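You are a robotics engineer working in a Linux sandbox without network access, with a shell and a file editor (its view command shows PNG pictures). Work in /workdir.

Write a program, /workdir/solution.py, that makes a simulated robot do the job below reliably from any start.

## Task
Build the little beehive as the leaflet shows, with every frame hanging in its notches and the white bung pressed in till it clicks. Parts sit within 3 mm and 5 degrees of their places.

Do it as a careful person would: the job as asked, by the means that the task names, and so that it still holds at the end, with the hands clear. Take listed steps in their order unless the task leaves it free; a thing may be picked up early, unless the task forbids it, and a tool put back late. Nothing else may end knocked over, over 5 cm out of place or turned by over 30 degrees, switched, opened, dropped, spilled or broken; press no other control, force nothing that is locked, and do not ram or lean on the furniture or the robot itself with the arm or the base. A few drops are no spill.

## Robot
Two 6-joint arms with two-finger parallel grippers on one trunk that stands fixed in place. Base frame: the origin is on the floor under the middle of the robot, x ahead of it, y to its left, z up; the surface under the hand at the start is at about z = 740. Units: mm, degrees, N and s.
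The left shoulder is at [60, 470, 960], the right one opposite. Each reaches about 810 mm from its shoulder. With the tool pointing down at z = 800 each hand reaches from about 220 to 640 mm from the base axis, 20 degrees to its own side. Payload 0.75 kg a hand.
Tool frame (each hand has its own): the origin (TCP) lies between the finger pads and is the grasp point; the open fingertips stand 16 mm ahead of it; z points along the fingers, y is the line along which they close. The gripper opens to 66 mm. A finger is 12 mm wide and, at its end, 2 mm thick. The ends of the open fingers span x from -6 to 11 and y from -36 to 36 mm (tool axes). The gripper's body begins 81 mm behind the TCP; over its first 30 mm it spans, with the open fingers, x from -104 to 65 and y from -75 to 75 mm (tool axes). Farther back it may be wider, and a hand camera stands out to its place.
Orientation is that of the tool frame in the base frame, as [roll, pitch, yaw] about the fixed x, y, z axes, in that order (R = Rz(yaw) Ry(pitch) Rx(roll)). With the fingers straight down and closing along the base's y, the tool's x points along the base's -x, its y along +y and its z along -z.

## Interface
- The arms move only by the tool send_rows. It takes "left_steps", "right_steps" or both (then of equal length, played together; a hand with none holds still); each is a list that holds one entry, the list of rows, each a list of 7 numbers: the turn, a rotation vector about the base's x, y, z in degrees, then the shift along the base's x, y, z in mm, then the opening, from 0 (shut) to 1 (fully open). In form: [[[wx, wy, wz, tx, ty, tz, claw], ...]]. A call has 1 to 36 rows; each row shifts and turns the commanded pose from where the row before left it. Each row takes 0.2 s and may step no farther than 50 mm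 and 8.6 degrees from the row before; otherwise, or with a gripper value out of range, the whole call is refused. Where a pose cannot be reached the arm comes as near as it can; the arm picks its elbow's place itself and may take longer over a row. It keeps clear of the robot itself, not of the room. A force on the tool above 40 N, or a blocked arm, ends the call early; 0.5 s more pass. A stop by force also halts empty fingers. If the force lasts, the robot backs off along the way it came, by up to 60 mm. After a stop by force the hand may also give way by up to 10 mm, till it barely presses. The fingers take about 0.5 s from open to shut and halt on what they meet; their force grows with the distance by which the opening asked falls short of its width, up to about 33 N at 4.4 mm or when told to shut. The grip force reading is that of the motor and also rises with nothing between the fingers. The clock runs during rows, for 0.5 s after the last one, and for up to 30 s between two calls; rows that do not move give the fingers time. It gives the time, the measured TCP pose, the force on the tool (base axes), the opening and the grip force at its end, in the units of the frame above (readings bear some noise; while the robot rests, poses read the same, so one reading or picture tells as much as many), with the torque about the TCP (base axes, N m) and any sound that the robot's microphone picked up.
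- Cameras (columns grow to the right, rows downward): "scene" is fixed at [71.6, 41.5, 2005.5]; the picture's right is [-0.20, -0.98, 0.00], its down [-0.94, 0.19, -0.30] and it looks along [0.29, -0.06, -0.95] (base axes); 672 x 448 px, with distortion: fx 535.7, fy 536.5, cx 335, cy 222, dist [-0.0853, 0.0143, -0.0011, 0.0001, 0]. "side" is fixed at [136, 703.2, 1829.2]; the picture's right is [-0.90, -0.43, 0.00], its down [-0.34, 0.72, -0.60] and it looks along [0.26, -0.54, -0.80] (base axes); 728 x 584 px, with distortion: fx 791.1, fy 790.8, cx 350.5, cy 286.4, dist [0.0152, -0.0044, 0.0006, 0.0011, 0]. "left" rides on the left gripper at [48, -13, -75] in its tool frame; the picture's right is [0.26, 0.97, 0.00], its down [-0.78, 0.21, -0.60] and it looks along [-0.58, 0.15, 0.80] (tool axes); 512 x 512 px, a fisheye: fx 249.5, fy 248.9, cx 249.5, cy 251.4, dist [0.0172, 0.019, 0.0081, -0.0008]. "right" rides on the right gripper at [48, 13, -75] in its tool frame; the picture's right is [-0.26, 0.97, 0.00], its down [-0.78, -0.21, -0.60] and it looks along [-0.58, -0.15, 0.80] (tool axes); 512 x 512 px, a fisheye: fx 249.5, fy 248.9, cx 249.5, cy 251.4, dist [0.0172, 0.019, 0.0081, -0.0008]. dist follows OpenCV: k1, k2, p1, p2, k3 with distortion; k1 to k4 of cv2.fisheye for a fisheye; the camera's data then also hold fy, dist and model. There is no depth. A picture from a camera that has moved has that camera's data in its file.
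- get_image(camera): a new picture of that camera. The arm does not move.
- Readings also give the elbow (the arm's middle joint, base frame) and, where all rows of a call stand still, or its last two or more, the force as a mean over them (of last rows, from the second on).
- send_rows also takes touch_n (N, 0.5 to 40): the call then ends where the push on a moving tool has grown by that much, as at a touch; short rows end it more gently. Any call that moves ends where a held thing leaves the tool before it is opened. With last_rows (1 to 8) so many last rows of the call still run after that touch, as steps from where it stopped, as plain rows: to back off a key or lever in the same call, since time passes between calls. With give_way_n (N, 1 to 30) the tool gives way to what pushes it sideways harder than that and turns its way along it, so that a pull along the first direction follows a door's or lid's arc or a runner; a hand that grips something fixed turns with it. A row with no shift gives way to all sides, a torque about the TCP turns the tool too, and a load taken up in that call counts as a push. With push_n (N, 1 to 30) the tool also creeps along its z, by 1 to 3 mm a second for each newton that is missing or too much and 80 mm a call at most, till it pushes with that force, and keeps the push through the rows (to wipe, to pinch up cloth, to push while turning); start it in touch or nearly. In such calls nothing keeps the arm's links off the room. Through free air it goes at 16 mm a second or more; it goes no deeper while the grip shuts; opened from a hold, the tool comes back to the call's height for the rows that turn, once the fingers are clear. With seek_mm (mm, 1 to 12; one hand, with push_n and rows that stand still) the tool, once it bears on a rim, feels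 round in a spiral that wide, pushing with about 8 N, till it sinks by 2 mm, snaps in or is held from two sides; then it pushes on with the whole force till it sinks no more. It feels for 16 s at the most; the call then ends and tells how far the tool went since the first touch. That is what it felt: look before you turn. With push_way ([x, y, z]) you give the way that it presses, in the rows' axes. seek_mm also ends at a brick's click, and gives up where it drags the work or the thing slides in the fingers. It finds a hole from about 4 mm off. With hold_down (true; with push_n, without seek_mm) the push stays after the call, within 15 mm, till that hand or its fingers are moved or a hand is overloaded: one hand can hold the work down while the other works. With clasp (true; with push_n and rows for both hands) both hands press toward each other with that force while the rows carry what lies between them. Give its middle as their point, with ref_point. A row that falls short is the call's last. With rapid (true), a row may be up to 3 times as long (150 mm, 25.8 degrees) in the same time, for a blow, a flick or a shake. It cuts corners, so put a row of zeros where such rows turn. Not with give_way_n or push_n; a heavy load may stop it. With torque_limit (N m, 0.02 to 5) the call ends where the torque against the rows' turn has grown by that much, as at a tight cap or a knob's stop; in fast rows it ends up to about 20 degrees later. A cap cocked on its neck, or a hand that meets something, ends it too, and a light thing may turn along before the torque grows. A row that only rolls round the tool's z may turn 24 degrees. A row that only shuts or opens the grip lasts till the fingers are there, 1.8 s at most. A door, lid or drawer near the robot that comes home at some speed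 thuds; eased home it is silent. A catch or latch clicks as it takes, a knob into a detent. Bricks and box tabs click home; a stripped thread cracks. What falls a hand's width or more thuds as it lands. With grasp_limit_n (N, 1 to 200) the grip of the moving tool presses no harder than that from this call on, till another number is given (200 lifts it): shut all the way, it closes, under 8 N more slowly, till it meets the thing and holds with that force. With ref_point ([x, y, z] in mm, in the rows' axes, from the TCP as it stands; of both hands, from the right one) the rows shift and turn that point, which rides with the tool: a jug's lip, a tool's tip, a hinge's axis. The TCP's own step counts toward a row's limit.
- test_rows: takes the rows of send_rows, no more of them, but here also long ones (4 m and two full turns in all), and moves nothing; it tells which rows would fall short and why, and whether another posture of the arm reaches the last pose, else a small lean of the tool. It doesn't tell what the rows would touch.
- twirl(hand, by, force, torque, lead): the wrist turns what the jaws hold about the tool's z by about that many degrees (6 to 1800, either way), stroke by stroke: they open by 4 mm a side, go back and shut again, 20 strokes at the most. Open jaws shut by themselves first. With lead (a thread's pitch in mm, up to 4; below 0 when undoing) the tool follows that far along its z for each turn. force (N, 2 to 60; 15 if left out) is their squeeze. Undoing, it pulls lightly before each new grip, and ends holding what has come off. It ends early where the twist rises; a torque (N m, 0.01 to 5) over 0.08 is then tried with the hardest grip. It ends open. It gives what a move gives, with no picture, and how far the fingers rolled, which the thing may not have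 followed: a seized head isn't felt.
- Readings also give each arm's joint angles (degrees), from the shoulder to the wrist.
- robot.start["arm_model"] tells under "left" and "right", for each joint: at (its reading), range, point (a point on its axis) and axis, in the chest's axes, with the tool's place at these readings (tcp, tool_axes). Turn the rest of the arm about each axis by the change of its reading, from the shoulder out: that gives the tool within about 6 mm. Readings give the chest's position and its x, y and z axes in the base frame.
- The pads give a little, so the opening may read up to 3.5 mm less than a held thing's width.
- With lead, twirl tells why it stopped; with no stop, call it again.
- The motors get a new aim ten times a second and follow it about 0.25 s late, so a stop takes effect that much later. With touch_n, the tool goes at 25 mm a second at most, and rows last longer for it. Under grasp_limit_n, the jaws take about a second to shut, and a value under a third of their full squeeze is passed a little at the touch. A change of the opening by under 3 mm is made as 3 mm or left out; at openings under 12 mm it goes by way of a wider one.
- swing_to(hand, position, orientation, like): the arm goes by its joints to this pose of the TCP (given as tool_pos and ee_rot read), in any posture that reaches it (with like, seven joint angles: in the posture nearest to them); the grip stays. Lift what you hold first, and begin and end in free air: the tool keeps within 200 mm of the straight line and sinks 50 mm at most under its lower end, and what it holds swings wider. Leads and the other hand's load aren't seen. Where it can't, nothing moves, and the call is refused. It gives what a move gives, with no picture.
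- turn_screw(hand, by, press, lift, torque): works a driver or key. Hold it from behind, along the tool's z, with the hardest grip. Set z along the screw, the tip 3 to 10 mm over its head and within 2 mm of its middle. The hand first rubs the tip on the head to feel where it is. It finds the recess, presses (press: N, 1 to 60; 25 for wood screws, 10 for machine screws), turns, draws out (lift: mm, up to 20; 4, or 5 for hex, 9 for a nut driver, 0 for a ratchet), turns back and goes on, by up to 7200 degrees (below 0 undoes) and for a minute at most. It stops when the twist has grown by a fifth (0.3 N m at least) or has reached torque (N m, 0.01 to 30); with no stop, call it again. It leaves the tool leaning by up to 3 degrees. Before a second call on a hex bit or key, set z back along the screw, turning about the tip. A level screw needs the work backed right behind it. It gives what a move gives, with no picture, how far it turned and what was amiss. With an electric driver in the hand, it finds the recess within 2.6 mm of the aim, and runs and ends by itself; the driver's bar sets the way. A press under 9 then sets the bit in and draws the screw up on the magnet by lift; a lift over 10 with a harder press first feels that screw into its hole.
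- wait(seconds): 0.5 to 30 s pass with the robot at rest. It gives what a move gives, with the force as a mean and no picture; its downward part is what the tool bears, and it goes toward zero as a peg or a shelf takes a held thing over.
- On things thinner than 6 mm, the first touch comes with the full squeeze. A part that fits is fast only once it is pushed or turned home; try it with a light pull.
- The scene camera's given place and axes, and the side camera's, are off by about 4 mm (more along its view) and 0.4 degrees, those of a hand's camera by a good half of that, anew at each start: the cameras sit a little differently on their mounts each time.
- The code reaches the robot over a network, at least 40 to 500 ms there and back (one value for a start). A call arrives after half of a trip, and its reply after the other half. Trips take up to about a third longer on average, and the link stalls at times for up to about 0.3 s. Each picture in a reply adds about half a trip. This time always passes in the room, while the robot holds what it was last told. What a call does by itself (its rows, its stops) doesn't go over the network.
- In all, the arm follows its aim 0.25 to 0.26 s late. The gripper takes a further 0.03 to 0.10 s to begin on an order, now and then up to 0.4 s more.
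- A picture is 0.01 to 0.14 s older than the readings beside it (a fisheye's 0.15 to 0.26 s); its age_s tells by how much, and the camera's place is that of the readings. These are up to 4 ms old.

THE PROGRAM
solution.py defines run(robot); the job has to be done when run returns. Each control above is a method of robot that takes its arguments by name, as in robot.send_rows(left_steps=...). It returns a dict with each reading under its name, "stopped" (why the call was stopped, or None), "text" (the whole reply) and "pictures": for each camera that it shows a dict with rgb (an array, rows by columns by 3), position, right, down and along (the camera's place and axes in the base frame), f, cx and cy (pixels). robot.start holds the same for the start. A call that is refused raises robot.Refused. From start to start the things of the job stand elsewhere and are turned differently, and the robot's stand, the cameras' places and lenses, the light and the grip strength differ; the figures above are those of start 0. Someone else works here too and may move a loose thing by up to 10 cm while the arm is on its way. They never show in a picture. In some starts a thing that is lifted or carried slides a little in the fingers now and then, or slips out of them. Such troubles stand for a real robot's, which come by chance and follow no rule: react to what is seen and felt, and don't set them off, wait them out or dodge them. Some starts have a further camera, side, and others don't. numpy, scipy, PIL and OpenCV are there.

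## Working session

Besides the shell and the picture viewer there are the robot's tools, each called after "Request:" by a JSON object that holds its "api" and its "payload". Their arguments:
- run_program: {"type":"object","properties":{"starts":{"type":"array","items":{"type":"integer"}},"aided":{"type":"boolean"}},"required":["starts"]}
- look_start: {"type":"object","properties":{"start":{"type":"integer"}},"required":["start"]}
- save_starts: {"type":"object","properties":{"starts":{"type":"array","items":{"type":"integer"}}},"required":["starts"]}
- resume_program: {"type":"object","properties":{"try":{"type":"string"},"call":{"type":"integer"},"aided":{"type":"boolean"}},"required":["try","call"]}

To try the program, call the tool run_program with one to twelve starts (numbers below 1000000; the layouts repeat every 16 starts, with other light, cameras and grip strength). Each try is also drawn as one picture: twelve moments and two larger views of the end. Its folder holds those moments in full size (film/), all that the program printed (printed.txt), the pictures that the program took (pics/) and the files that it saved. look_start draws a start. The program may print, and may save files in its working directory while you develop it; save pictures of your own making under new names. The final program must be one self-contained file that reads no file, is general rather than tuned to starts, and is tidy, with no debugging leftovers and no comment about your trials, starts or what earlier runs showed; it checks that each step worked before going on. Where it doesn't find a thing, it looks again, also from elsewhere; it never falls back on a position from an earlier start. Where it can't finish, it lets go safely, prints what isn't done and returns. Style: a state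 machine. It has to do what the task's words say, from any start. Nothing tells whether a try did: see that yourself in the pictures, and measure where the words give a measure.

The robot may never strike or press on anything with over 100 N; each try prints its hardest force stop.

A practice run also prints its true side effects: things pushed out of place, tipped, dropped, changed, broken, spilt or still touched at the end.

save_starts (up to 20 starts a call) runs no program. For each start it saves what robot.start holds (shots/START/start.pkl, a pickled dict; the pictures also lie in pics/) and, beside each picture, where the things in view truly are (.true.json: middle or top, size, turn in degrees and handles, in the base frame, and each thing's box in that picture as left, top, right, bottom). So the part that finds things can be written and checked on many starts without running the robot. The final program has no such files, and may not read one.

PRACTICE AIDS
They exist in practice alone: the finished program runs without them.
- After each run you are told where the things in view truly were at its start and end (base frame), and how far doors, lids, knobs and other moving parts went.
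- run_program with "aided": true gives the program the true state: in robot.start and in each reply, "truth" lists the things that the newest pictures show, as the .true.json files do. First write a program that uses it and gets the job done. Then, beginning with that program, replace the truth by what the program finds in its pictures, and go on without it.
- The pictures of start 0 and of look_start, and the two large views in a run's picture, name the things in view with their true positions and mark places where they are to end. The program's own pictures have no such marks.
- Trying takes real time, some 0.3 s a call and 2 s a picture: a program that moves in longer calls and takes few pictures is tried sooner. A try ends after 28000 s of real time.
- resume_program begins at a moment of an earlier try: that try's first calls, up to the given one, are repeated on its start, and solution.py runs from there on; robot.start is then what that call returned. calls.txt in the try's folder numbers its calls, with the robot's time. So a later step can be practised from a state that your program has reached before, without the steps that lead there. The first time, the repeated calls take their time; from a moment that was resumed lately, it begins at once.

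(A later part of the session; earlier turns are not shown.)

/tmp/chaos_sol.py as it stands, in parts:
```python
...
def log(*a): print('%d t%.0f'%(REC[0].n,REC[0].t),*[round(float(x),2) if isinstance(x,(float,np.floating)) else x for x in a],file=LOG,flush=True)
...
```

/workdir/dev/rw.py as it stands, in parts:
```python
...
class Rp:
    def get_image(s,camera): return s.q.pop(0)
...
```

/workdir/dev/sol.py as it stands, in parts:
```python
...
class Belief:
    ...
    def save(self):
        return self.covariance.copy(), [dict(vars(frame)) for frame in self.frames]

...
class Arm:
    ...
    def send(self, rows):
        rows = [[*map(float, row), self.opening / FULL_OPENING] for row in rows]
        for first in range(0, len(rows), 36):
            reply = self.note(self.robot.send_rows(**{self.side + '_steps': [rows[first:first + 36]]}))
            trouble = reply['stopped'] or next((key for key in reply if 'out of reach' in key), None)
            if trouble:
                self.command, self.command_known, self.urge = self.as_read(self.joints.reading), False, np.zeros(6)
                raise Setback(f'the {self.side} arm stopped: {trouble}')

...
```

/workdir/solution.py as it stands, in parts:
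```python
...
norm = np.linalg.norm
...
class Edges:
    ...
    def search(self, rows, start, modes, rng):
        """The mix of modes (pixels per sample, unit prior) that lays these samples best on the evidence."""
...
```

View /workdir/runs/023_start167/film.png

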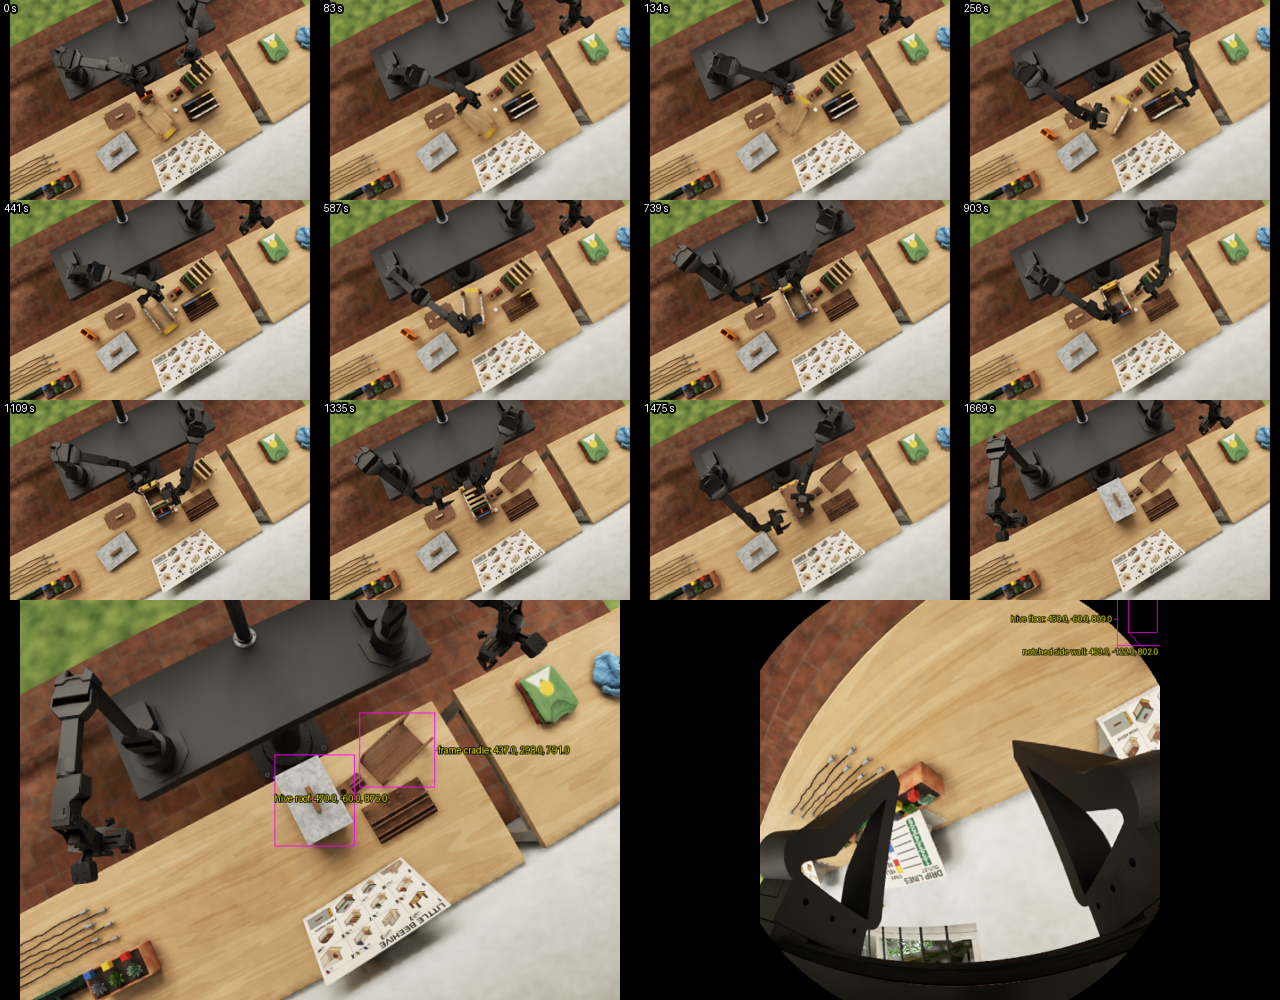

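```bash
cd /workdir; sed -n 1,125p src/b_kit.py; cd dev; cat ck.py; python3 ck.py '02[012]*' | tail -30
```

```text
# ---------------------------------------------------------------------------------------------------- the kit

TABLE_Z = 740.0

# Colours from shade to full light, in a picture that is balanced on the table's middle colour.
PALETTE = {
    'table': ((140, 108, 75), (200, 165, 120), (222, 193, 150)),
    'pine': ((160, 127, 90), (213, 182, 137), (230, 203, 160)),
    'lime': ((130, 100, 65), (223, 194, 152), (255, 235, 200)),
    'cedar': ((77, 44, 25), (154, 102, 67), (210, 158, 118)),
    'walnut': ((26, 14, 9), (99, 64, 44), (160, 118, 92)),
    'wax': ((35, 22, 4), (100, 72, 22), (212, 177, 69)),
    'yellow': ((120, 85, 18), (222, 190, 67), (252, 228, 102)),
    'orange': ((35, 8, 3), (177, 88, 31), (248, 165, 85)),
    'red': ((86, 19, 11), (184, 58, 49), (225, 110, 103)),
    'green': ((25, 40, 14), (55, 105, 52), (105, 178, 110)),
    'bottle': ((30, 48, 31), (46, 72, 50), (72, 104, 78)),
    'blue': ((36, 60, 90), (61, 104, 152), (112, 166, 220)),
    'white': ((120, 113, 100), (197, 191, 179), (270, 272, 265)),
    'zinc': ((140, 143, 150), (190, 196, 203), (221, 228, 236)),
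    'steel': ((70, 50, 15), (150, 118, 40), (200, 190, 170)),
    'robot': ((10, 10, 10), (40, 40, 40), (80, 80, 82)),
}
# How much more than wood's these colours vary when seen from near by.
SHEEN = {'wax': 1.3, 'yellow': 1.7, 'orange': 2, 'red': 2.2, 'green': 2.2, 'blue': 1.6, 'white': 1.5, 'steel': 2.5}
MATERIALS = list(PALETTE)
BACKGROUND = len(MATERIALS)

FRAME_NOTCHES = (24, -10, -44, -78)
EXCLUDER_NOTCH, HOLE_X = 48, 76
FLOOR_TOP, WALL_TOP, POST_TOP = 12, 112, 138


def box(material, x, y, z, mirror='', round_=False):
    """A box (or upright cylinder) and its mirror images. Each span is (from, to) or a half width."""
    boxes = [np.array([(-v, v) if np.isscalar(v) else sorted(v) for v in (x, y, z)], float)]
    for axis in map('xy'.index, mirror):
        boxes += [np.where(np.arange(3)[:, None] == axis, -b[:, ::-1], b) for b in boxes]
    return [(MATERIALS.index(material) if material else BACKGROUND, b, round_) for b in boxes]


def side_wall():
    notches = [(x, 9.9) for x in FRAME_NOTCHES] + [(EXCLUDER_NOTCH, 4.9)]
    ends = sorted([-100.4, 100.4] + [x + side * half for x, half in notches for side in (-1, 1)])
    return [box('white', 100.4, 5, (0, 91.6))] + [box('white', ends[i:i + 2], 5, (91.6, 100)) for i in range(0, 12, 2)]


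def wall_rack():
    def rails(x, y, mirror=''):
        return [box('walnut', x, (y + side * 5.8, y + side * 11.9), (8, 19.6), mirror) for side in (-1, 1)]
    return [box('walnut', 124, 74.3, (0, 8)), *rails(124, 0), *rails(124, 52),
            *rails((16, 31), -52, 'x'), *rails((105, 120), -52, 'x')]


POST = (FLOOR_TOP, POST_TOP - 0.6)
MODELS = {
    'floor': [box('pine', (-158.8, 118.7), 73.7, (1.5, FLOOR_TOP)),
              box('cedar', (95.3, 118.7), (67.6, 73.7), POST, 'xy'),
              box('cedar', (112.6, 118.7), (50.3, 67.6), POST, 'xy'),
              box('cedar', (101.4, 112.6), (56.4, 67.6), POST, 'xy'),
              box('cedar', (95.3, 101.4), (50.3, 56.4), POST, 'xy'),
              box('pine', (54.7, 58.6), 40, (FLOOR_TOP, FLOOR_TOP + 5)),
              box('yellow', (-157, -123.3), 50, (FLOOR_TOP, FLOOR_TOP + 0.3))],
    'side wall': side_wall(),
    'end wall': [box('blue', 56, 5, (0, 100))],
    'entrance wall': [box('yellow', 56, 5, (12, 100)), box('yellow', (15.5, 56), 5, (0, 12), 'x'),
                      box('steel', (20.7, 24.8), (-10, -5), (0, 35), 'x'),
                      box('steel', (16, 24.8), (-12.4, -10), (0, 35), 'x')],
    'gate': [box('red', 19.8, 2, (0, 52)), box('red', 11.6, (-21, -2), (40.2, 51.5)),
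             box('robot', 5.5, (-2.05, 0), (0, 6.5))],
    'feeder': [box('orange', (14.1, 16.6), 53.7, (0, 84), 'x'), box('orange', 14.1, (51.5, 53.7), (0, 84), 'y'),
               box('orange', 14.1, 5.7, (68, 84)), box('orange', 14.1, 51.5, (0, 3))],
    'excluder': [box('green', 4, 67, (-8, 0)), box('green', 1.5, 54.7, (-98, -8))],
    'frame': [box('lime', 9.1, 67, (-8, 0)), box('lime', 7.7, (46, 52.6), (-85, -8), 'y'),
              box('lime', 4.7, 46, (-85, -78.5)), box('wax', 2, 46, (-78.5, -8))],
    'crown board': [box('walnut', 112, 49, (0, 5.8)), box('walnut', 94, (49, 67), (0, 5.8), 'y'),
                    box('lime', 29.4, 7.9, (5.8, 21.6)), box(None, (65, 87), 11, (5, 5.85), round_=True)],
    'bung': [box('white', 15, 15, (6.5, 19.6), round_=True), box('white', 10.2, 10.2, (0.2, 6.5), round_=True)],
    'roof': [box('bottle', (121, 127.5), 82.7, (0, 26.4), 'x'), box('bottle', 121, (76, 82.7), (0, 26.4), 'y'),
             box('zinc', 127.5, 82.7, (26.4, 36.7)), box('cedar', 44, 8.4, (36.7, 54.7))],
    'rack': wall_rack(),
    'cradle': [box('walnut', 114.5, 66.7, (0, 7.5)), box('walnut', 114.5, (57.3, 66.7), (86.2, 102), 'y'),
               box('walnut', (100, 114.5), (57.3, 66.7), (7.5, 86.2), 'xy')],
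    'block': [box('walnut', 57.4, 30, (0, 2.5)), box('walnut', (2.5, 57.4), 30, (2.5, 18)),
              box('walnut', (-57.4, 2.5), (2.6, 11.6), (2.5, 25.8), 'y')],
    'leaflet': [box('white', (0, 298), 209, (-2, 0))],
    'table': [box('table', (100, 1200), 1200, (TABLE_Z - 100, TABLE_Z))],
    'trunk': [box('robot', 135, 560, (0, 930))],
}


class Shape:
    """A union of boxes and upright cylinders, with sample points on its edges and faces."""
    EDGE_STEP = 2.5

    def __init__(self, groups):
        materials, spans, rounds = zip(*itertools.chain(*groups))
        self.material, self.round = np.array(materials), np.array(rounds)
        self.low, self.high = np.array(spans).transpose(2, 0, 1)
        self.middle, self.half = (self.low + self.high) / 2, (self.high - self.low) / 2
        self.bounds = np.array([self.low.min(0), self.high.max(0)])
        self.corners = np.array(list(itertools.product(*self.bounds.T)))
        self.edge, self.tangent, self.line = self.sample_edges()
        self.rank = np.arange(len(self.edge)) * 0.618034 % 1

    def sample_edges(self):
        """Points on the outer edges, the edges' directions there, and the number of each point's edge."""
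        points, tangents = [], []
        for middle, half, is_round in zip(self.middle, self.half, self.round):
            if is_round:
                a = np.linspace(0, 2 * np.pi, 36, endpoint=False)
                for end in (-1, 1):
                    points.append(middle + half * np.c_[np.cos(a), np.sin(a), np.full(36, end)])
                    tangents.append(np.c_[-np.sin(a), np.cos(a), np.zeros(36)])
                continue
            for axis, u, v in itertools.product(range(3), (-1, 1), (-1, 1)):
                n = round(2 * half[axis] / self.EDGE_STEP)
                line = np.c_[np.linspace(-1, 1, 2 * n + 1)[1::2], np.full(n, u), np.full(n, v)]
                points.append(middle + half * np.roll(line, axis, 1))
                tangents.append(np.tile(np.eye(3)[axis], (n, 1)))
        lines = np.repeat(np.arange(len(points)), [len(line) for line in points])
        points, tangents = np.vstack(points), np.vstack(tangents)
        u = np.cross(tangents, np.where(abs(tangents[:, 2:]) > 0.5, [1, 0, 0], [0, 0, 1]))
"""true offsets at each check"""
import sys,re,glob,numpy as np
for d in sorted(glob.glob(f'/workdir/runs/{sys.argv[1]}')):
    o=d.split('/')[-1]+':'
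    for l in open(d+'/log.txt'):
        m=re.search(r'CHECK (.*?) \[(.*?)\] T-B \[(.*?)\] tilt (\d+)',l)
        if m:
            b=np.array(m[2].split(),float);t=np.array(m[3].split(),float)
            o+=f' {m[1][:3]} b{np.linalg.norm(b[:3]):.1f}/{np.linalg.norm(b[3:]):.1f} e{np.linalg.norm(t[:2]):.1f}'+(f' T{m[4]}' if m[4]!='0' else '')
    print(o.replace('0.','.'))
020_start100: sid b.7/.4 e.9 sid b.6/.2 e.6 end b1.1/.6 e.1 ent b.2/.2 e.6 gat b.8/.5 e.2 fee b.8/.5 e.8 exc b1.2/.5 e1.5 fra b1.0/.7 e.4 fra b1.2/.2 e1.6 fra b.2/.8 e1.1 fra b1.1/.7 e.1 cro b.4/.2 e.8 bun b.7/.3 e.6 T1 bun b.5/.2 e1.1 roo b1.1/.3 e.3
020_start102: sid b.5/.4 e.4 sid b.6/.3 e.9 end b.3/.4 e1.0 ent b.6/.6 e1.9 gat b.7/.5 e1.9 T1 fee b1.4/.6 e1.3 exc b.9/.5 e.4 fra b.8/.5 e.9 fra b.9/.6 e2.2 fra b.2/1.0 e.4 fra b1.1/.8 e.7 cro b1.4/.6 e1.1 bun b.8/.1 e.8 bun b.9/.4 e.9 roo b.9/.4 e1.9
020_start103: fee b.6/.0 e8.6 sid b1.1/.4 e.5 sid b1.3/.4 e.3 end b.5/.3 e.6 ent b.9/.3 e.8 gat b.2/.7 e.1 fee b.9/.4 e.3 exc b.5/.5 e1.5 fra b.7/.3 e.4 fra b.9/.7 e.6 fra b2.0/.7 e.7 fra b.8/.8 e.5 cro b.6/.1 e1.3 bun b1.5/.7 e.2 T4 bun b.8/.8 e.6 roo b.6/.2 e1.9
020_start105: sid b1.9/.4 e.6 sid b1.0/.4 e1.0 end b1.6/.3 e.7 ent b.6/.6 e.3 gat b1.3/.3 e1.0 T2 fee b1.7/.9 e2.3 exc b.7/.5 e1.5 fra b.9/.3 e1.2 fra b.9/.2 e1.2 fra b1.2/.2 e1.3 fra b1.1/.4 e.6 cro b1.5/.6 e1.1 bun b.9/.4 e1.3 T2 bun b.8/.4 e1.2 roo b.9/.5 e1.6
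020_start109: sid b1.1/.6 e.1 sid b.4/.3 e.6 end b.9/.5 e.6 ent b.3/.5 e.5 gat b1.3/.6 e1.5 T2 fee b1.2/.6 e1.8 exc b1.1/.3 e.3 fra b1.2/.3 e.5 fra b.3/.4 e.2 fra b1.1/.2 e.3 fra b.6/.2 e.9 cro b.5/.3 e.9 bun b1.1/.1 e.7 bun b.9/.5 e1.0 roo b.5/.4 e.1
020_start110: sid b1.5/.2 e.1 bun b1.5/.0 e4.5 sid b.8/.4 e.2 end b1.1/.8 e.7 ent b.7/.4 e.9 gat b.4/.8 e1.3 T1 fee b2.1/.5 e1.3 exc b.9/.5 e1.2 fra b.7/.4 e.3 fra b.9/.6 e.3 fra b1.4/.4 e.9 fra b.8/.7 e.7 cro b.7/.2 e.3 bun b1.0/.2 e1.5 bun b.9/.3 e.7 roo b.9/.4 e.8
020_start117: sid b.4/.2 e.6 sid b.4/.2 e1.0 end b1.4/.6 e1.3 ent b.4/.2 e.3 gat b.4/.7 e.6 fee b.2/.5 e1.7 exc b.2/.2 e1.8 fra b1.3/.4 e1.1 fra b.9/.3 e1.2 fra b.8/.5 e.6 fra b1.0/.4 e1.1 cro b.8/.0 e1.1 bun b.7/.2 e.6 T1 bun b.9/1.0 e.4 roo b2.2/.4 e6.7 roo b.6/.2 e5.0 roo b1.5/.0 e3.2 roo b1.5/.3 e8.4
020_start120: sid b1.2/.2 e.9 sid b1.5/.2 e.4 end b.7/.7 e.4 ent b.7/.2 e.9 gat b.7/.4 e1.3 T1 fee b1.5/.8 e1.6 exc b.8/.4 e1.4 fra b.8/.8 e1.3 fra b.9/.7 e.4 fra b.9/.4 e1.0 fra b.6/.3 e1.5 cro b.1/.3 e1.1 bun b1.2/.6 e.4 T2 bun b.8/.9 e.3 roo b.7/.7 e1.1
020_start96: bun b1.3/.0 e2.2 sid b.8/.1 e.4 sid b.8/.6 e1.5 fee b1.1/.5 e4.4 end b.7/.2 e.4 ent b.4/.1 e.8 gat b.8/.3 e1.2 T2 fee b.4/.4 e.7 exc b1.1/.5 e.9 fra b1.6/.2 e.7 fra b.7/.5 e.9 fra b1.1/.2 e.7 fra b2.0/.1 e1.1 cro b.9/.3 e.4 bun b1.6/.5 e.5 T4 bun b.8/.5 e.2 roo b1.0/.3 e1.5
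020_start97: sid b.7/.0 e.6 sid b.8/.2 e1.3 end b1.2/.4 e1.2 ent b.6/1.2 e.2 gat b.4/1.0 e.6 T1 fee b1.1/.5 e1.2 exc b.2/.6 e.5 fra b.6/.8 e1.4 fra b1.0/.6 e1.3 fra b1.0/.9 e1.2 fra b.5/.6 e.9 cro b.7/.1 e.9 bun b.9/.1 e.4 T1 bun b.8/.4 e1.5 roo b1.1/.2 e3.2 roo b1.3/.2 e3.5 roo b1.3/.0 e3.3 roo b.1/.0 e.7 roo b.2/.9 e.5
020_start98: fee b1.8/.5 e2.0 sid b1.6/.8 e1.1 sid b1.3/.4 e.6 end b.8/.6 e.7 ent b.5/.2 e.7 gat b.4/.7 e1.2 T1 fee b1.7/.7 e.9 exc b.6/.8 e1.1 fra b1.2/.6 e.7 fra b2.2/.8 e.6 fra b.3/.9 e1.1 fra b.8/.7 e.6 cro b1.0/.1 e.8 bun b2.2/.4 e.7 T9 bun b.5/.6 e.7 roo b1.7/.4 e1.1
020_start99: sid b1.2/.9 e.9 sid b1.0/.5 e1.3 end b.5/.5 e.9 ent b.3/.4 e.9 gat b1.0/.5 e1.3 fee b.8/.2 e1.3 exc b1.6/.6 e.6 fra b1.4/.3 e1.7 fra b.8/.3 e.4 fra b.8/.3 e1.4 fra b1.9/.6 e1.6 cro b.8/.2 e.9 bun b1.0/.2 e1.2 T2 bun b1.1/.8 e.8 T1 roo b.4/.3 e1.4
021_start128: bun b1.4/.0 e3.6 sid b.9/.1 e.6 sid b.6/.4 e.5 end b.7/.3 e1.4 ent b.4/.4 e.4 gat b.9/.5 e.8 T2 fee b.5/.4 e.6 exc b1.1/.5 e.1 fra b1.7/1.0 e.2 fra b.8/.7 e.6 fra b2.1/.6 e.1 fra b1.0/1.0 e.2 cro b.5/.1 e.5 bun b.1/.1 e1.0 bun b.4/.6 e1.1 roo b1.1/.2 e.6
021_start129: sid b.8/.6 e.3 sid b.7/.5 e.6 end b.8/.5 e.6 ent b.4/.4 e1.6 gat b.7/.9 e.1 T1 fee b1.2/.4 e1.1 exc b.5/1.2 e.6 fra b1.0/.9 e.7 fra b.7/.8 e.7 fra b.4/1.1 e.5 fra b.5/1.2 e.5 cro b.9/.2 e.7 bun b1.2/.1 e1.0 T1 bun b1.0/.4 e1.1 roo b1.2/.1 e1.2
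021_start130: fee b.9/.2 e2.4 sid b.9/.5 e.6 sid b.6/.6 e1.2 end b.6/.4 e1.8 ent b.5/.2 e.7 gat b.3/.7 e.1 T2 fee b.8/.6 e.9 exc b.6/.9 e1.0 fra b1.1/.6 e.4 fra b1.6/.9 e.7 fra b1.5/.8 e.3 fra b.7/.7 e.3 cro b.5/.3 e.6 bun b.5/.1 e.1 T1 bun b.3/.4 e.2 roo b1.0/.2 e1.1
021_start133: sid b.8/.4 e.8 sid b.3/.2 e1.0 end b.6/.2 e.0 ent b.2/.1 e.7 gat b.8/.5 e1.7 T1 fee b.4/.4 e.2 exc b1.1/.5 e.4 fra b1.7/.2 e.4 fra b.7/.5 e1.1 fra b.9/.2 e1.5 fra b1.0/.4 e.9 cro b.5/.2 e.9 bun b.9/.0 e.9 T1 bun b.9/.1 e.1 roo b1.7/.1 e.8
021_start135: fee b1.1/.4 e1.5 sid b.3/.2 e.6 sid b.7/.2 e.2 end b.8/.5 e.8 ent b.7/.2 e.5 gat b.9/.7 e.8 T1 fee b.6/.2 e.1 exc b1.8/.1 e.2 fra b2.2/.2 e.4 fra b1.0/.5 e.1 fra b2.0/.1 e.1 fra b1.7/.2 e.4 cro b.6/.1 e.6 bun b.8/.3 e.3 T3 bun b.5/.1 e.1 roo b1.5/.2 e.5
021_start137: sid b.4/.2 e.4 sid b.2/.2 e.6 end b.4/.2 e.8 ent b.4/.4 e1.1 gat b.6/.7 e.5 T1 fee b1.7/.5 e1.3 exc b.4/.4 e.8 fra b1.0/.4 e.3 fra b1.2/.0 e1.2 fra b1.3/.3 e.5 fra b.5/.2 e.5 cro b1.3/.2 e.1 bun b1.7/.2 e1.0 T2 bun b1.4/.3 e1.2 roo b1.1/.2 e1.0
021_start138: sid b.9/.5 e.3 sid b.2/.3 e.1 end b.5/.4 e1.1 ent b.2/.1 e.4 gat b.9/.5 e1.0 fee b1.7/1.0 e1.7 exc b.8/.5 e.6 fra b1.1/.4 e.8 fra b.5/.7 e.8 fra b.8/.4 e1.4 fra b.6/.5 e.8 cro b.9/.3 e.4 bun b1.5/.3 e1.1 T3 bun b1.4/.9 e1.1 T2 roo b1.5/.2 e1.4
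021_start139: sid b.9/.5 e.8 sid b.8/.1 e1.2 end b.5/.4 e.5 ent b.6/.3 e.5 gat b.3/.5 e1.0 fee b.3/.1 e.9 exc b1.7/.2 e.1 fra b.9/.2 e.3 fra b.7/.3 e.9 fra b1.1/.4 e1.4 fra b.4/.1 e.6 cro b1.0/.1 e.4 bun b1.5/.3 e.4 T3 bun b.7/.2 e.7 roo b1.1/.3 e2.3
021_start140: fee b.5/.0 e1.1 sid b.5/1.0 e.3 sid b.9/.4 e.4 end b.7/.2 e1.1 ent b.7/.4 e.3 gat b.4/.7 e.1 T1 fee b.2/.4 e.7 exc b.9/.4 e.1 fra b.8/.9 e.1 fra b.5/1.1 e.3 fra b.7/1.2 e.3 fra b.9/1.2 e.8 cro b.9/.1 e.6 bun b1.2/.1 e.9 bun b1.3/.4 e.8 roo b1.3/.2 e.6
021_start141: sid b1.0/.4 e.4 fee b1.3/.3 e1.5 sid b.2/.3 e1.1 end b.5/.3 e.7 ent b.2/.2 e.9 gat b.6/.5 e.5 fee b1.7/.5 e.8 exc b.9/.5 e.7 fra b1.8/.2 e.2 fra b1.2/.3 e.9 fra b1.3/.5 e.2 fra b1.0/1.0 e1.0 cro b.6/.1 e.9 bun b.9/.2 e.9 T1 bun b.7/.9 e.8 T1 roo b1.4/.2 e1.8
021_start142: sid b1.4/.3 e1.6 bun b1.2/.0 e6.1 sid b.3/.2 e.5 end b.6/.5 e1.1 ent b.4/.3 e1.4 gat b.7/.4 e1.4 T1 fee b1.1/.6 e.5 exc b.9/.2 e.4 fra b.3/.3 e1.0 fra b.9/.3 e.6 fra b1.1/.2 e.6 fra b.3/.2 e.3 cro b.9/.3 e.2 bun b.9/.2 e.3 T1 bun b1.2/.4 e.4 roo b1.0/.1 e1.1
021_start143: sid b.2/.2 e.9 sid b.2/.3 e.7 end b.2/.3 e.8 ent b1.1/.2 e1.4 gat b.7/.4 e1.3 T1 fee b.6/.4 e.4 exc b.9/.5 e.9 fra b1.2/.5 e1.0 fra b1.3/.2 e.8 fra b.6/.2 e1.3 fra b.5/.4 e.8 cro b.3/.4 e.7 bun b.2/.2 e1.2 bun b.4/.4 e1.2 roo b.6/.6 e.2
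022_start147: sid b1.0/.4 e.1 sid b.6/.2 e1.4 end b.3/.4 e.8 ent b.4/.1 e1.4 gat b.5/.5 e1.3 T1 fee b.6/.7 e.9 exc b.6/.3 e.7 fra b.2/.2 e.7 fra b.5/.1 e.5 fra b.6/.3 e2.7 fra b.1/.1 e.6 cro b.5/.4 e.7 bun b.8/.1 e1.0 T2 bun b.8/.6 e.5 roo b.8/.3 e11.2 roo b1.0/.1 e.3
022_start148: sid b.6/.4 e.9 sid b.4/.2 e.2 end b.8/.4 e.5 ent b.1/.2 e1.1 gat b.5/.5 e1.7 T1 fee b.8/.1 e1.3 exc b.8/.6 e.9 fra b1.0/.8 e.8 fra b1.0/.7 e1.0 fra b1.0/.6 e.5 fra b.7/.9 e1.1 cro b.3/.2 e1.0 bun b1.3/.3 e.7 T2 bun b1.1/.6 e.6 roo b1.3/.1 e.2
022_start150: sid b1.1/.3 e.5 sid b.7/.5 e.4 end b.2/.4 e.6 ent b.4/.3 e1.0 gat b6.7/2.9 e2.3 T3 gat b.4/.7 e1.1 T1 fee b1.5/.4 e.6 exc b.5/.1 e1.9 exc b.9/.4 e.8 fra b1.2/.9 e.3 fra b.7/.7 e.5 fra b.8/.5 e.4 fra b1.3/.7 e2.8 cro b.6/.3 e.9 bun b.9/.1 e.6 T1 bun b.9/.4 e.6 roo b1.4/.4 e.6
022_start152: sid b.3/.3 e.7 sid b.7/.2 e.7 end b.7/.4 e.5 ent b.3/.2 e1.3 gat b.5/.5 e1.9 T1 fee b.6/.4 e1.7 exc b.4/.2 e2.0 exc b1.1/.6 e.9
022_start154: sid b.4/.6 e.4 sid b.3/.4 e.6 end b.1/.5 e2.1 end b.9/.5 e1.5 ent b.2/.2 e.8 gat b.8/.5 e.4 fee b1.4/.2 e.2 exc b1.1/.1 e.9 fra b1.0/.2 e3.6 fra b.6/.4 e1.1 fra b.6/.5 e.2 fra b1.1/.1 e.9 fra b.3/.3 e.9 cro b.7/.1 e1.1 bun b6.2/.3 e1.2 T1 bun b2.2/1.4 e.6 roo b1.1/.1 e.9
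022_start155: sid b.4/.4 e.1 sid b.6/.4 e.5 end b.8/.4 e.5 ent b.5/.4 e.5 gat b.1/.5 e.9
```

```bash
cd /workdir; ls runs/023_start164/pics | wc -l; ls runs/023_start164/pics | head -8; grep -h -A0 "CHECK feeder" runs/02[012]*/log.txt | cut -c1-140; grep -n -B3 -A6 -i "stop" runs/023_start167/calls.txt | head -20
```

```text
650
000_left.json
000_left.png
000_right.json
000_right.png
000_scene.json
000_scene.png
000_side.json
000_side.png
365 t734 CHECK feeder [ 0.1 -0.4  0.7  0.2  0.4  0.3] T-B [-0.3 -0.7 -0.7] tilt 0
--
469 t822 CHECK feeder [ 0.1 -0.4  1.3  0.0  0.6 -0.1] T-B [-0.7  1.1 -1.3] tilt 0
--
59 t174 CHECK feeder [ 0.5  0.4 -0.0 -0.0 -0.0 -0.0] T-B [ 5.9 -6.2 -1.9] tilt 0
--
561 t1011 CHECK feeder [-0.6  0.5  0.4 -0.1 -0.3  0.3] T-B [ 0.2 -0.2 -0.4] tilt 0
--
445 t788 CHECK feeder [ 0.7 -0.0  1.5 -0.6  0.5 -0.5] T-B [-1.9  1.3 -1.5] tilt 0
--
432 t738 CHECK feeder [ 0.2 -0.2  1.2  0.2  0.6  0.1] T-B [-1.2  1.3 -1.2] tilt 0
--
460 t1018 CHECK feeder [-0.6 -0.5  1.9  0.4 -0.3  0.2] T-B [-1.0  0.8 -1.9] tilt 0
--
436 t767 CHECK feeder [-0.1  0.2  0.0 -0.0  0.5  0.0] T-B [-0.8 -1.5 -0.0] tilt 0
--
392 t692 CHECK feeder [ 0.3 -0.3  1.4 -0.4  0.6 -0.4] T-B [-1.4  0.7 -1.4] tilt 0
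--
285 t574 CHECK feeder [ 0.8  0.8 -0.0  0.0  0.0 -0.5] T-B [ 4.3 -0.8 -1.2] tilt 0
--
518 t948 CHECK feeder [-0.1  0.4 -0.1  0.1 -0.4 -0.1] T-B [-0.6  0.3  0.1] tilt 0
--
438 t730 CHECK feeder [-0.3  0.2  1.0  0.2 -0.4  0.1] T-B [-1.2 -0.0 -1.0] tilt 0
--
54 t148 CHECK feeder [-1.3 -1.2  0.0  0.0  0.0 -0.5] T-B [ 1.7  1.1 -0.1] tilt 0
--
514 t885 CHECK feeder [-0.2  1.6  0.5 -0.2 -0.7  0.1] T-B [-0.8  0.3 -0.5] tilt 0
--
385 t773 CHECK feeder [-0.4  0.6 -0.4  0.0 -0.0 -0.2] T-B [ 0.5 -1.2  0.4] tilt 0
--
500 t943 CHECK feeder [ 0.1 -0.5 -0.0  0.3 -0.0  0.3] T-B [-0.5 -0.3  0.0] tilt 0
--
540 t909 CHECK feeder [ 0.0  0.5  1.1 -0.3  0.2  0.2] T-B [-0.2  1.1 -1.1] tilt 0
--
54 t145 CHECK feeder [-0.8  0.4  0.0 -0.0  0.0  0.2] T-B [1.7 1.7 0.1] tilt 0
--
461 t804 CHECK feeder [-0.3  0.4  0.6 -0.2 -0.5 -0.3] T-B [-0.5  0.7 -0.6] tilt 0
--
594 t1030 CHECK feeder [-0.4  0.1 -0.1 -0.3 -0.1  0.3] T-B [ 0.0 -0.2  0.1] tilt 0
--
70 t166 CHECK feeder [-1.0  0.4 -0.0 -0.0  0.0 -0.4] T-B [-0.2 -1.5 -0.0] tilt 0
--
539 t895 CHECK feeder [ 0.2  0.4  0.4  0.1 -0.1  0.1] T-B [-0.1  0.0 -0.4] tilt 0
--
421 t831 CHECK feeder [-0.3  0.1  1.7 -0.1 -0.5  0.1] T-B [-0.9  1.0 -1.7] tilt 0
--
459 t890 CHECK feeder [ 0.4 -1.1  1.2  0.7  0.7  0.2] T-B [-1.0  1.4 -1.2] tilt 0
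--
455 t810 CHECK feeder [ 0.3  0.0  0.1 -0.1  0.1 -0.0] T-B [-0.3  0.9 -0.1] tilt 0
--
50 t165 CHECK feeder [ 0.2  0.5 -0.0 -0.0  0.0 -0.0] T-B [-0.4  1.0 -0.3] tilt 0
--
643 t1509 CHECK feeder [ 0.2  0.0  0.1 -0.0 -0.4 -0.1] T-B [ 0.5  0.5 -0.1] tilt 0
--
122 t270 CHECK feeder [-0.8  1.0  0.0  0.0 -0.0 -0.3] T-B [-1.4 -0.4 -0.3] tilt 0
--
486 t889 CHECK feeder [-0.7  0.6  1.4 -0.3 -0.3 -0.2] T-B [-0.4  0.7 -1.4] tilt 0
--
500 t885 CHECK feeder [ 0.6 -0.7  0.6  0.4  0.4  0.1] T-B [ 0.3  0.4 -0.6] tilt 0
--
587 t1021 CHECK feeder [-0.4  0.0  0.5 -0.2  0.0 -0.4] T-B [-0.1  0.4 -0.5] tilt 0
--
376 t713 CHECK feeder [ 0.5 -0.2  0.2  0.2  0.6 -0.3] T-B [-0.8  0.5 -0.2] tilt 0
--
465 t847 CHECK feeder [ 0.1 -0.1  0.8  0.1  0.0 -0.0] T-B [ 0.1 -1.3 -0.8] tilt 0
--
439 t796 CHECK feeder [0.6 0.0 1.4 0.0 0.3 0.2] T-B [ 0.2  0.6 -1.4] tilt 0
--
410 t816 CHECK feeder [ 0.1 -0.4  0.5  0.2  0.3  0.1] T-B [-1.5  0.7 -0.5] tilt 0
--
454 t874 CHECK feeder [-0.4  0.5  1.3 -0.1 -0.1 -0.2] T-B [-0.2 -0.0 -1.3] tilt 0
```

```bash
cd /workdir/runs/023_start164; ls pics | grep png | tr '\n' ' ' | sed 's/.png//g; s/_right/r/g; s/_left/l/g; s/_scene/S/g' | cut -c1-2500; cat pics/$(ls pics | grep json | tail -1) | cut -c1-600
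```

```text
000l 000r 000S 000_side 004S 005_side 009l 012l 013S 016r 019r 020S 023l 024S 029r 033r 038r 040r 047r 048S 051l 054l 058l 064l 068r 069l 075r 076l 080r 081l 084r 085l 089r 090l 092r 093l 095r 097l 099r 100l 102r 103l 106r 107l 112r 113l 114S 118l 122l 127l 129l 134l 135S 137l 146l 152l 157l 160l 165l 167l 173l 175l 177l 179l 182l 187l 188S 190l 198l 201l 204l 208r 209l 213r 214l 216r 217l 220r 221l 223r 224l 227r 228l 230r 231l 233r 234l 239r 240l 241S 243l 249l 253l 258l 261r 262l 267r 268l 270r 271l 273r 274l 276r 277l 279r 280l 282r 283l 286r 287l 289r 290l 295r 296l 297S 300l 310l 313l 315l 319r 320l 323r 324l 326r 327l 332r 333l 338r 339l 341r 342l 345r 346l 348r 349l 351r 352l 357r 358l 359S 362r 369r 372r 378r 381l 382r 384l 385r 387l 388r 390l 391r 397l 398r 403l 404r 408l 409r 411l 412r 414l 415r 421l 422r 423S 426l 430l 437l 443l 446r 447l 450r 451l 453r 454l 459r 460l 463r 464l 469r 470l 471S 473l 476l 479l 483l 486r 487l 491r 492l 495r 496l 500r 501l 503r 504l 509r 510l 511S 513l 518l 521l 524l 527r 528l 531r 532l 535r 536l 538r 539l 541r 542l 547r 548l 549S 551l 556l 559l 562l 565r 566l 568r 569l 571r 572l 578r 579l 584r 585l 590r 591l 593r 594l 596r 597l 602r 603l 604S 606l 609l 612l 615l 618r 619l 621r 622l 624r 625l 627r 628l 630r 631l 636r 637l 639S 642r 646r 650r 652r 654r 659r 660S 663l 670l 674l 676l 678l 683l 684S 686r 692r 695r 700r 704l 705r 707l 708r 712l 713r 716l 717r 719l 720r 725l 726r 727S 730l 736l 743l 746l 749r 750l 752r 753l 758r 759l 762r 763l 774r 775l 777l 796r 797l 798S 801r 808r 811r 813r 818l 819r 821l 822r 824l 825r 827l 828r 830l 831r 836l 837r 839l 840r 845l 846r 
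{"position": [368.7, -114.5, 1014.8], "right": [-0.7464, 0.6651, 0.0232], "down": [0.4806, 0.5147, 0.71], "along": [0.4603, 0.541, -0.7038], "f": 249.5, "cx": 249.5, "cy": 251.4, "fy": 248.9, "dist": [0.0172, 0.019, 0.0081, -0.0008], "model": "fisheye", "age_s": 0.245}
```

```bash
cd /workdir/runs/023_start164/pics; python3 -c "
from PIL import Image,ImageDraw
n='391_right 403_left 404_right 414_left 415_right 421_left 422_right 469_right'.split()
W=Image.new('RGB',(1600,800))
for i,k in enumerate(n):
    im=Image.open(k+'.png').crop((96,40,416,360)).resize((400,400),Image.LANCZOS);ImageDraw.Draw(im).text((3,3),k);W.paste(im,(i%4*400,i//4*400))
W.save('/tmp/m1.png')"
```

```text
(no output)
```

View /tmp/m1.png

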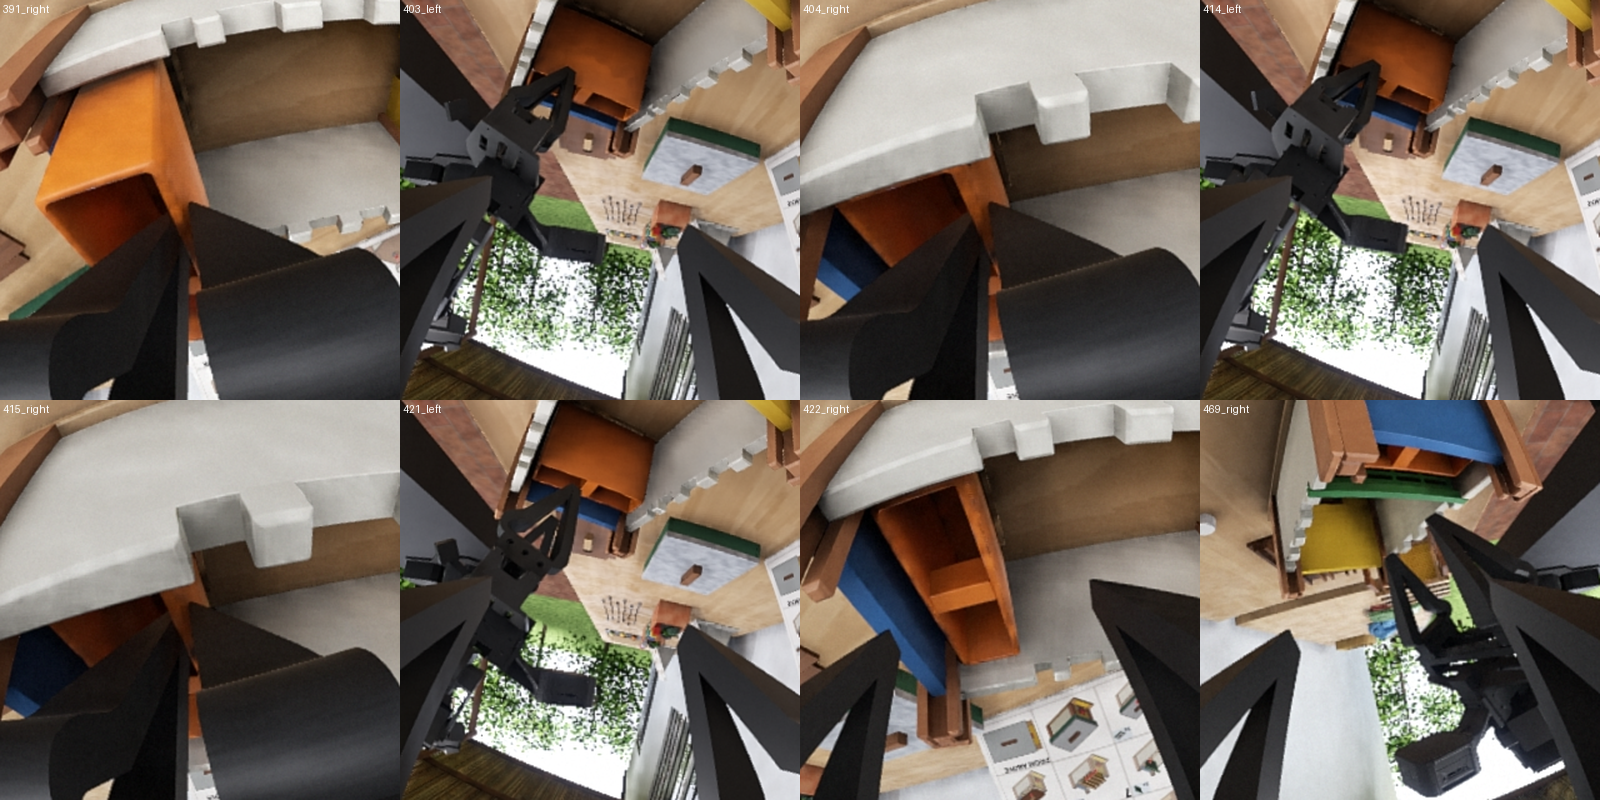

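```bash
cd /workdir; cp solution.py /tmp/solution_023.py; cat > dev/probe.py <<'EOF'
import numpy as np
def run(robot):
    T={}
    for r in [robot.start]+[robot.get_image(camera=c) for c in ('left','right','scene')]:
        for t in r.get('truth') or []: T[t['name'],tuple(t['centre'])]=t
    h=[t for t in T.values() if t['name']=='hive floor'][0];a=np.radians(h['yaw']);R=np.array([[np.cos(a),np.sin(a)],[-np.sin(a),np.cos(a)]])
    print('; '.join('%s %s %s t%s'%(t['name'].split()[-1],(R@(np.array(t['centre'][:2])-h['centre'][:2])-(20,0)).round(1),t['centre'][2],t.get('tilt')) for t in T.values() if np.linalg.norm(np.array(t['centre'][:2])-h['centre'][:2])<135))
EOF
cp dev/probe.py solution.py
```

```text
(no output)
```

Request:
{"api": "resume_program", "payload": {"try": "023_start164", "call": 422, "aided": true}}

```text
start 164: the program ran to its end; ended at 825 s after 3 calls; force stops 0; side effects: hv excluder is still touched; picture: runs/024_start164/film.png
truly, at the start (base frame, mm): hive floor middle [453.0, -60.0, 809.0], turned -96.0 degrees; notched side wall middle [544.0, 282.0, 798.0], turned -90.0 degrees; notched side wall middle [596.0, 282.0, 798.0], turned -90.0 degrees; end wall middle [492.0, 214.0, 798.0], turned -90.0 degrees; entrance wall middle [488.0, 350.0, 798.0], turned -90.0 degrees; wax frame middle [357.0, 411.0, 808.0], turned -81.0 degrees; wax frame middle [363.0, 368.0, 808.0], turned -81.0 degrees; wax frame middle [370.0, 325.0, 808.0], turned -81.0 degrees; wax frame middle [377.0, 281.0, 808.0], turned -81.0 degrees; queen excluder middle [384.0, 238.0, 802.0], turned -81.0 degrees; candy feeder middle [615.0, -144.0, 782.0], turned -19.0 degrees; entrance gate middle [291.0, 70.0, 770.0], turned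 -103.0 degrees; crown board middle [333.0, -414.0, 751.0], turned -99.0 degrees; hive roof middle [549.0, -406.0, 768.0], turned -95.0 degrees; feed hole bung middle [626.0, 51.0, 750.0], turned 5.0 degrees; small parts block middle [295.0, 41.0, 753.0], turned -103.0 degrees
truly, at the end (base frame, mm): hive floor middle [427.0, 10.0, 809.0], turned -117.0 degrees; notched side wall middle [473.0, -36.0, 802.0], turned -117.0 degrees; notched side wall middle [362.0, 21.0, 802.0], turned -117.0 degrees; end wall middle [369.0, -103.0, 802.0], turned -27.0 degrees; entrance wall middle [468.0, 91.0, 802.0], turned 153.0 degrees; wax frame middle [357.0, 411.0, 808.0], turned -81.0 degrees; wax frame middle [363.0, 368.0, 808.0], turned -81.0 degrees; wax frame middle [370.0, 325.0, 808.0], turned -81.0 degrees; wax frame middle [377.0, 281.0, 808.0], turned -81.0 degrees; queen excluder middle [396.0, -51.0, 803.0], turned -117.0 degrees; candy feeder middle [385.0, -77.0, 794.0], turned -116.0 degrees; entrance gate middle [475.0, 103.0, 778.0], turned 153.0 degrees; crown board middle [333.0, -414.0, 751.0], turned -99.0 degrees; hive roof middle [549.0, -406.0, 768.0], turned -95.0 degrees; feed hole bung middle [626.0, 51.0, 750.0], turned 5.0 degrees; small parts block middle [295.0, 41.0, 753.0], turned -102.0 degrees
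floor [-20.   0.] 809.0 t0; wall [ 0.1 61.9] 802.0 t0; wall [ -0.3 -62.9] 802.0 t0; wall [107.   -0.4] 802.0 t0; wall [-110.8   -0.2] 802.0 t0; excluder [48.4  0.1] 803.0 t1; feeder [76.6  2.1] 794.0 t0; gate [-124.7    0.5] 778.0 t2
```

```bash
cd /workdir; cp /tmp/solution_023.py solution.py; cd dev; cat > lat.py <<'EOF'
"""lateral offsets: last station belief, truth; check belief, truth"""
import sys,re,glob,numpy as np,collections
D=collections.defaultdict(list);v=lambda s:np.array(s.split(),float)
for d in sorted(glob.glob(f'/workdir/runs/{sys.argv[1]}')):
    last=None
    for l in open(d+'/log.txt'):
        m=re.search(r'== take .*grip \[(.*?)\] tilt (\d+)',l)
        if m: g=v(m[1]),m[2]
        m=re.search(r'steer z(\S+) miss \[(.*?)\] .*T-B \[(.*?)\]',l)
        if m: last=v(m[2]),v(m[3])
        m=re.search(r'CHECK (.*?) \[(.*?)\] T-B \[(.*?)\]',l)
        if m and last and abs(v(m[2])[3:5]).sum()>0: D[m[1]].append((d[-12:],g,*last,v(m[2]),v(m[3])))
for k,r in D.items():
    A=np.array([np.r_[x[2][:2],x[3][:2],x[4][:2],x[5][:2]] for x in r])
    print('%-14s'%k,len(r),'rms miss,T-B,check,T-B',np.sqrt((A**2).mean(0)).round(2),'max',abs(A).max(0))
for x in D[sys.argv[2]] if sys.argv[2:] else []: print(x[0],x[1][0][:2],x[1][1],'miss',x[2],'tb',x[3][1],'chk',x[4][1],'tb',x[5][1])
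EOF
python3 lat.py '02[012]*' feeder
```

```text
side wall      57 rms miss,T-B,check,T-B [0.85 0.53 0.64 0.6  0.49 0.45 0.57 0.49] max [1.9 2.1 1.6 1.4 1.2 1.1 1.4 1.3]
end wall       30 rms miss,T-B,check,T-B [0.91 0.52 0.41 0.86 0.06 0.43 0.38 0.89] max [2.7 1.6 0.9 1.8 0.2 1.  0.7 2.1]
entrance wall  29 rms miss,T-B,check,T-B [0.49 0.47 0.61 0.59 0.17 0.26 0.47 0.77] max [1.2 1.4 1.6 1.4 0.4 0.6 1.2 1.7]
gate           31 rms miss,T-B,check,T-B [0.66 0.51 0.9  0.8  1.24 0.41 0.76 0.88] max [1.4 1.1 2.1 1.4 6.6 1.2 1.8 2.3]
feeder         28 rms miss,T-B,check,T-B [0.81 0.91 0.81 0.66 0.38 0.5  0.79 0.8 ] max [1.7 1.8 1.5 1.6 0.7 1.6 1.9 1.5]
excluder       28 rms miss,T-B,check,T-B [0.5  0.54 0.62 0.61 0.7  0.45 0.56 0.84] max [1.2 1.3 1.5 1.5 1.7 1.  1.4 2. ]
frame          93 rms miss,T-B,check,T-B [0.5  0.75 0.7  0.55 0.76 0.65 0.63 0.78] max [1.  1.8 1.7 1.5 1.9 2.1 2.4 2.8]
crown board    26 rms miss,T-B,check,T-B [0.62 0.59 0.45 0.59 0.44 0.51 0.57 0.55] max [1.3 1.2 1.1 1.7 0.9 0.9 1.1 1.3]
bung           55 rms miss,T-B,check,T-B [0.74 0.47 0.77 0.82 0.63 0.66 0.48 0.69] max [2.  1.3 2.3 1.6 1.5 2.1 1.2 1.4]
roof           26 rms miss,T-B,check,T-B [0.5  0.63 0.76 0.91 0.39 0.52 0.73 0.88] max [1.  1.9 2.2 2.1 1.1 1.6 1.8 1.8]
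020_start100 [-15.5 -22.2] 20 miss [ 0.3 -1.1  0.1 -0.3  0.1 -0.1] tb -0.5 chk -0.4 tb -0.7
020_start102 [2.8 0. ] 20 miss [ 0.3 -0.9  0.7 -0.2  0.3 -0.1] tb 0.8 chk -0.4 tb 1.1
020_start103 [15.5 24.9] 30 miss [-1.7  0.7  1.   0.   0.7 -0.2] tb -0.1 chk 0.5 tb -0.2
020_start105 [ 2.2 -0. ] 20 miss [ 0.2  0.2  0.5  0.1  0.4 -0.3] tb 1.6 chk -0.0 tb 1.3
020_start109 [2.8 0. ] 20 miss [ 0.2 -0.5  0.4  0.   0.4  0. ] tb 1.1 chk -0.2 tb 1.3
020_start110 [2.8 0. ] 20 miss [-1.1 -1.   1.  -0.1  0.2  0.1] tb 0.7 chk -0.5 tb 0.8
020_start117 [0.6 0. ] 10 miss [-0.3  1.6  0.7  0.4  0.1  0.1] tb -0.1 chk 0.2 tb -1.5
020_start120 [-0.1  0. ] 30 miss [ 1.7 -0.1 -1.2  0.2 -1.   0.2] tb -0.1 chk -0.3 tb 0.7
/020_start96 [0.1 0. ] 30 miss [-0.2  1.3 -0.2  0.1 -0.   0.1] tb -0.5 chk 0.4 tb 0.3
/020_start97 [2.8 0. ] 20 miss [-1.   0.1  0.4  0.2  0.5  0.3] tb -0.1 chk 0.2 tb -0.0
/020_start98 [-2.8  0. ] 20 miss [-0.2  1.7  0.9  0.3 -0.1 -0.2] tb 0.6 chk 1.6 tb 0.3
021_start128 [0.1 0. ] 30 miss [ 0.1 -0.1  0.3  0.2  0.2  0.1] tb 0.4 chk -0.5 tb -0.3
021_start129 [2.8 0. ] 20 miss [ 0.3  0.4  0.8 -0.   0.   0.3] tb 0.7 chk 0.5 tb 1.1
021_start130 [-2.8  0. ] 20 miss [ 0.4  1.5  0.2  0.1 -0.3 -0.3] tb -0.0 chk 0.4 tb 0.7
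021_start133 [0.6 0. ] 10 miss [-0.3 -0.7 -0.1 -0.1  0.5  0.1] tb -0.5 chk 0.1 tb -0.2
021_start135 [-15.5 -24.9] 30 miss [ 0.1  0.5  0.6  0.1 -0.   0. ] tb -0.1 chk 0.4 tb 0.0
021_start137 [-2.8  0. ] 20 miss [-0.9  0.3  1.  -0.   0.   0. ] tb 1.0 chk 0.1 tb 1.0
021_start138 [2.8 0. ] 20 miss [ 0.8 -1.5  1.1 -0.4  0.1  0. ] tb 0.9 chk -1.1 tb 1.4
021_start139 [-15.5  24.9] 30 miss [ 0.  -0.5  1.6 -0.1 -0.  -0. ] tb 0.6 chk 0.0 tb 0.9
021_start140 [-0.6  0. ] 10 miss [ 1.6 -0.4  0.8  0.  -1.1  0. ] tb 1.0 chk 0.0 tb 0.5
021_start141 [2.8 0. ] 20 miss [-0.7  1.   0.9  0.   0.1 -0.1] tb 0.9 chk 0.6 tb 0.7
021_start142 [-0.1  0. ] 30 miss [ 0.1 -0.4 -0.3 -0.2  0.1  0. ] tb 0.5 chk -0.7 tb 0.4
021_start143 [15.5 24.9] 30 miss [-0.1  1.   0.3  0.3 -0.9 -1.8] tb 0.2 chk 0.0 tb 0.4
022_start147 [0.6 0. ] 10 miss [ 0.9 -0.7  0.5  0.   0.  -0.3] tb -0.3 chk -0.2 tb 0.5
022_start148 [15.5 24.9] 30 miss [ 0.3  1.8  0.8  1.1 -0.  -0.3] tb -0.1 chk -0.1 tb -1.3
022_start150 [-2.8  0. ] 20 miss [ 0.6  0.1  1.8  0.1 -0.2  0. ] tb 0.9 chk 0.0 tb 0.6
022_start152 [ 2.2 -0. ] 20 miss [-1.2 -0.4  0.8  0.1  0.4  0. ] tb 0.6 chk -0.4 tb 0.7
022_start154 [2.8 0. ] 20 miss [-1.6  0.4  0.7  0.1  0.5  0. ] tb -0.3 chk 0.5 tb -0.0
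```

```bash
cd /workdir/runs/023_start167; n=$(grep swing calls.txt | tail -1 | cut -d' ' -f1); sed -n "$((n-16)),$((n+4))p" calls.txt | tr '\n' ';' | sed 's/send_rows/R/g; s/get_image/I/g'; echo; k=$(head -$n calls.txt | grep -c get_image); ls pics | grep png | sort -n | sed -n "$((k+4-5)),$((k+4+3))p" | tr '\n' ' '
```

```text
308 556.5 s R;309 556.6 s I;310 557.6 s R;311 559.0 s R;312 565.7 s R;313 565.8 s I;314 571.7 s R;315 571.8 s I;316 576.5 s R;317 576.6 s I;318 582.4 s R;319 582.6 s I;320 586.9 s R;321 587.9 s R;322 589.3 s R;323 592.7 s R;324 593.5 s swing_to;325 593.6 s I;326 602.3 s R;327 602.4 s I;328 604.8 s R;
340_right.png 347_right.png 351_right.png 353_right.png 355_right.png 357_right.png 364_scene.png 366_right.png 369_right.png 
```

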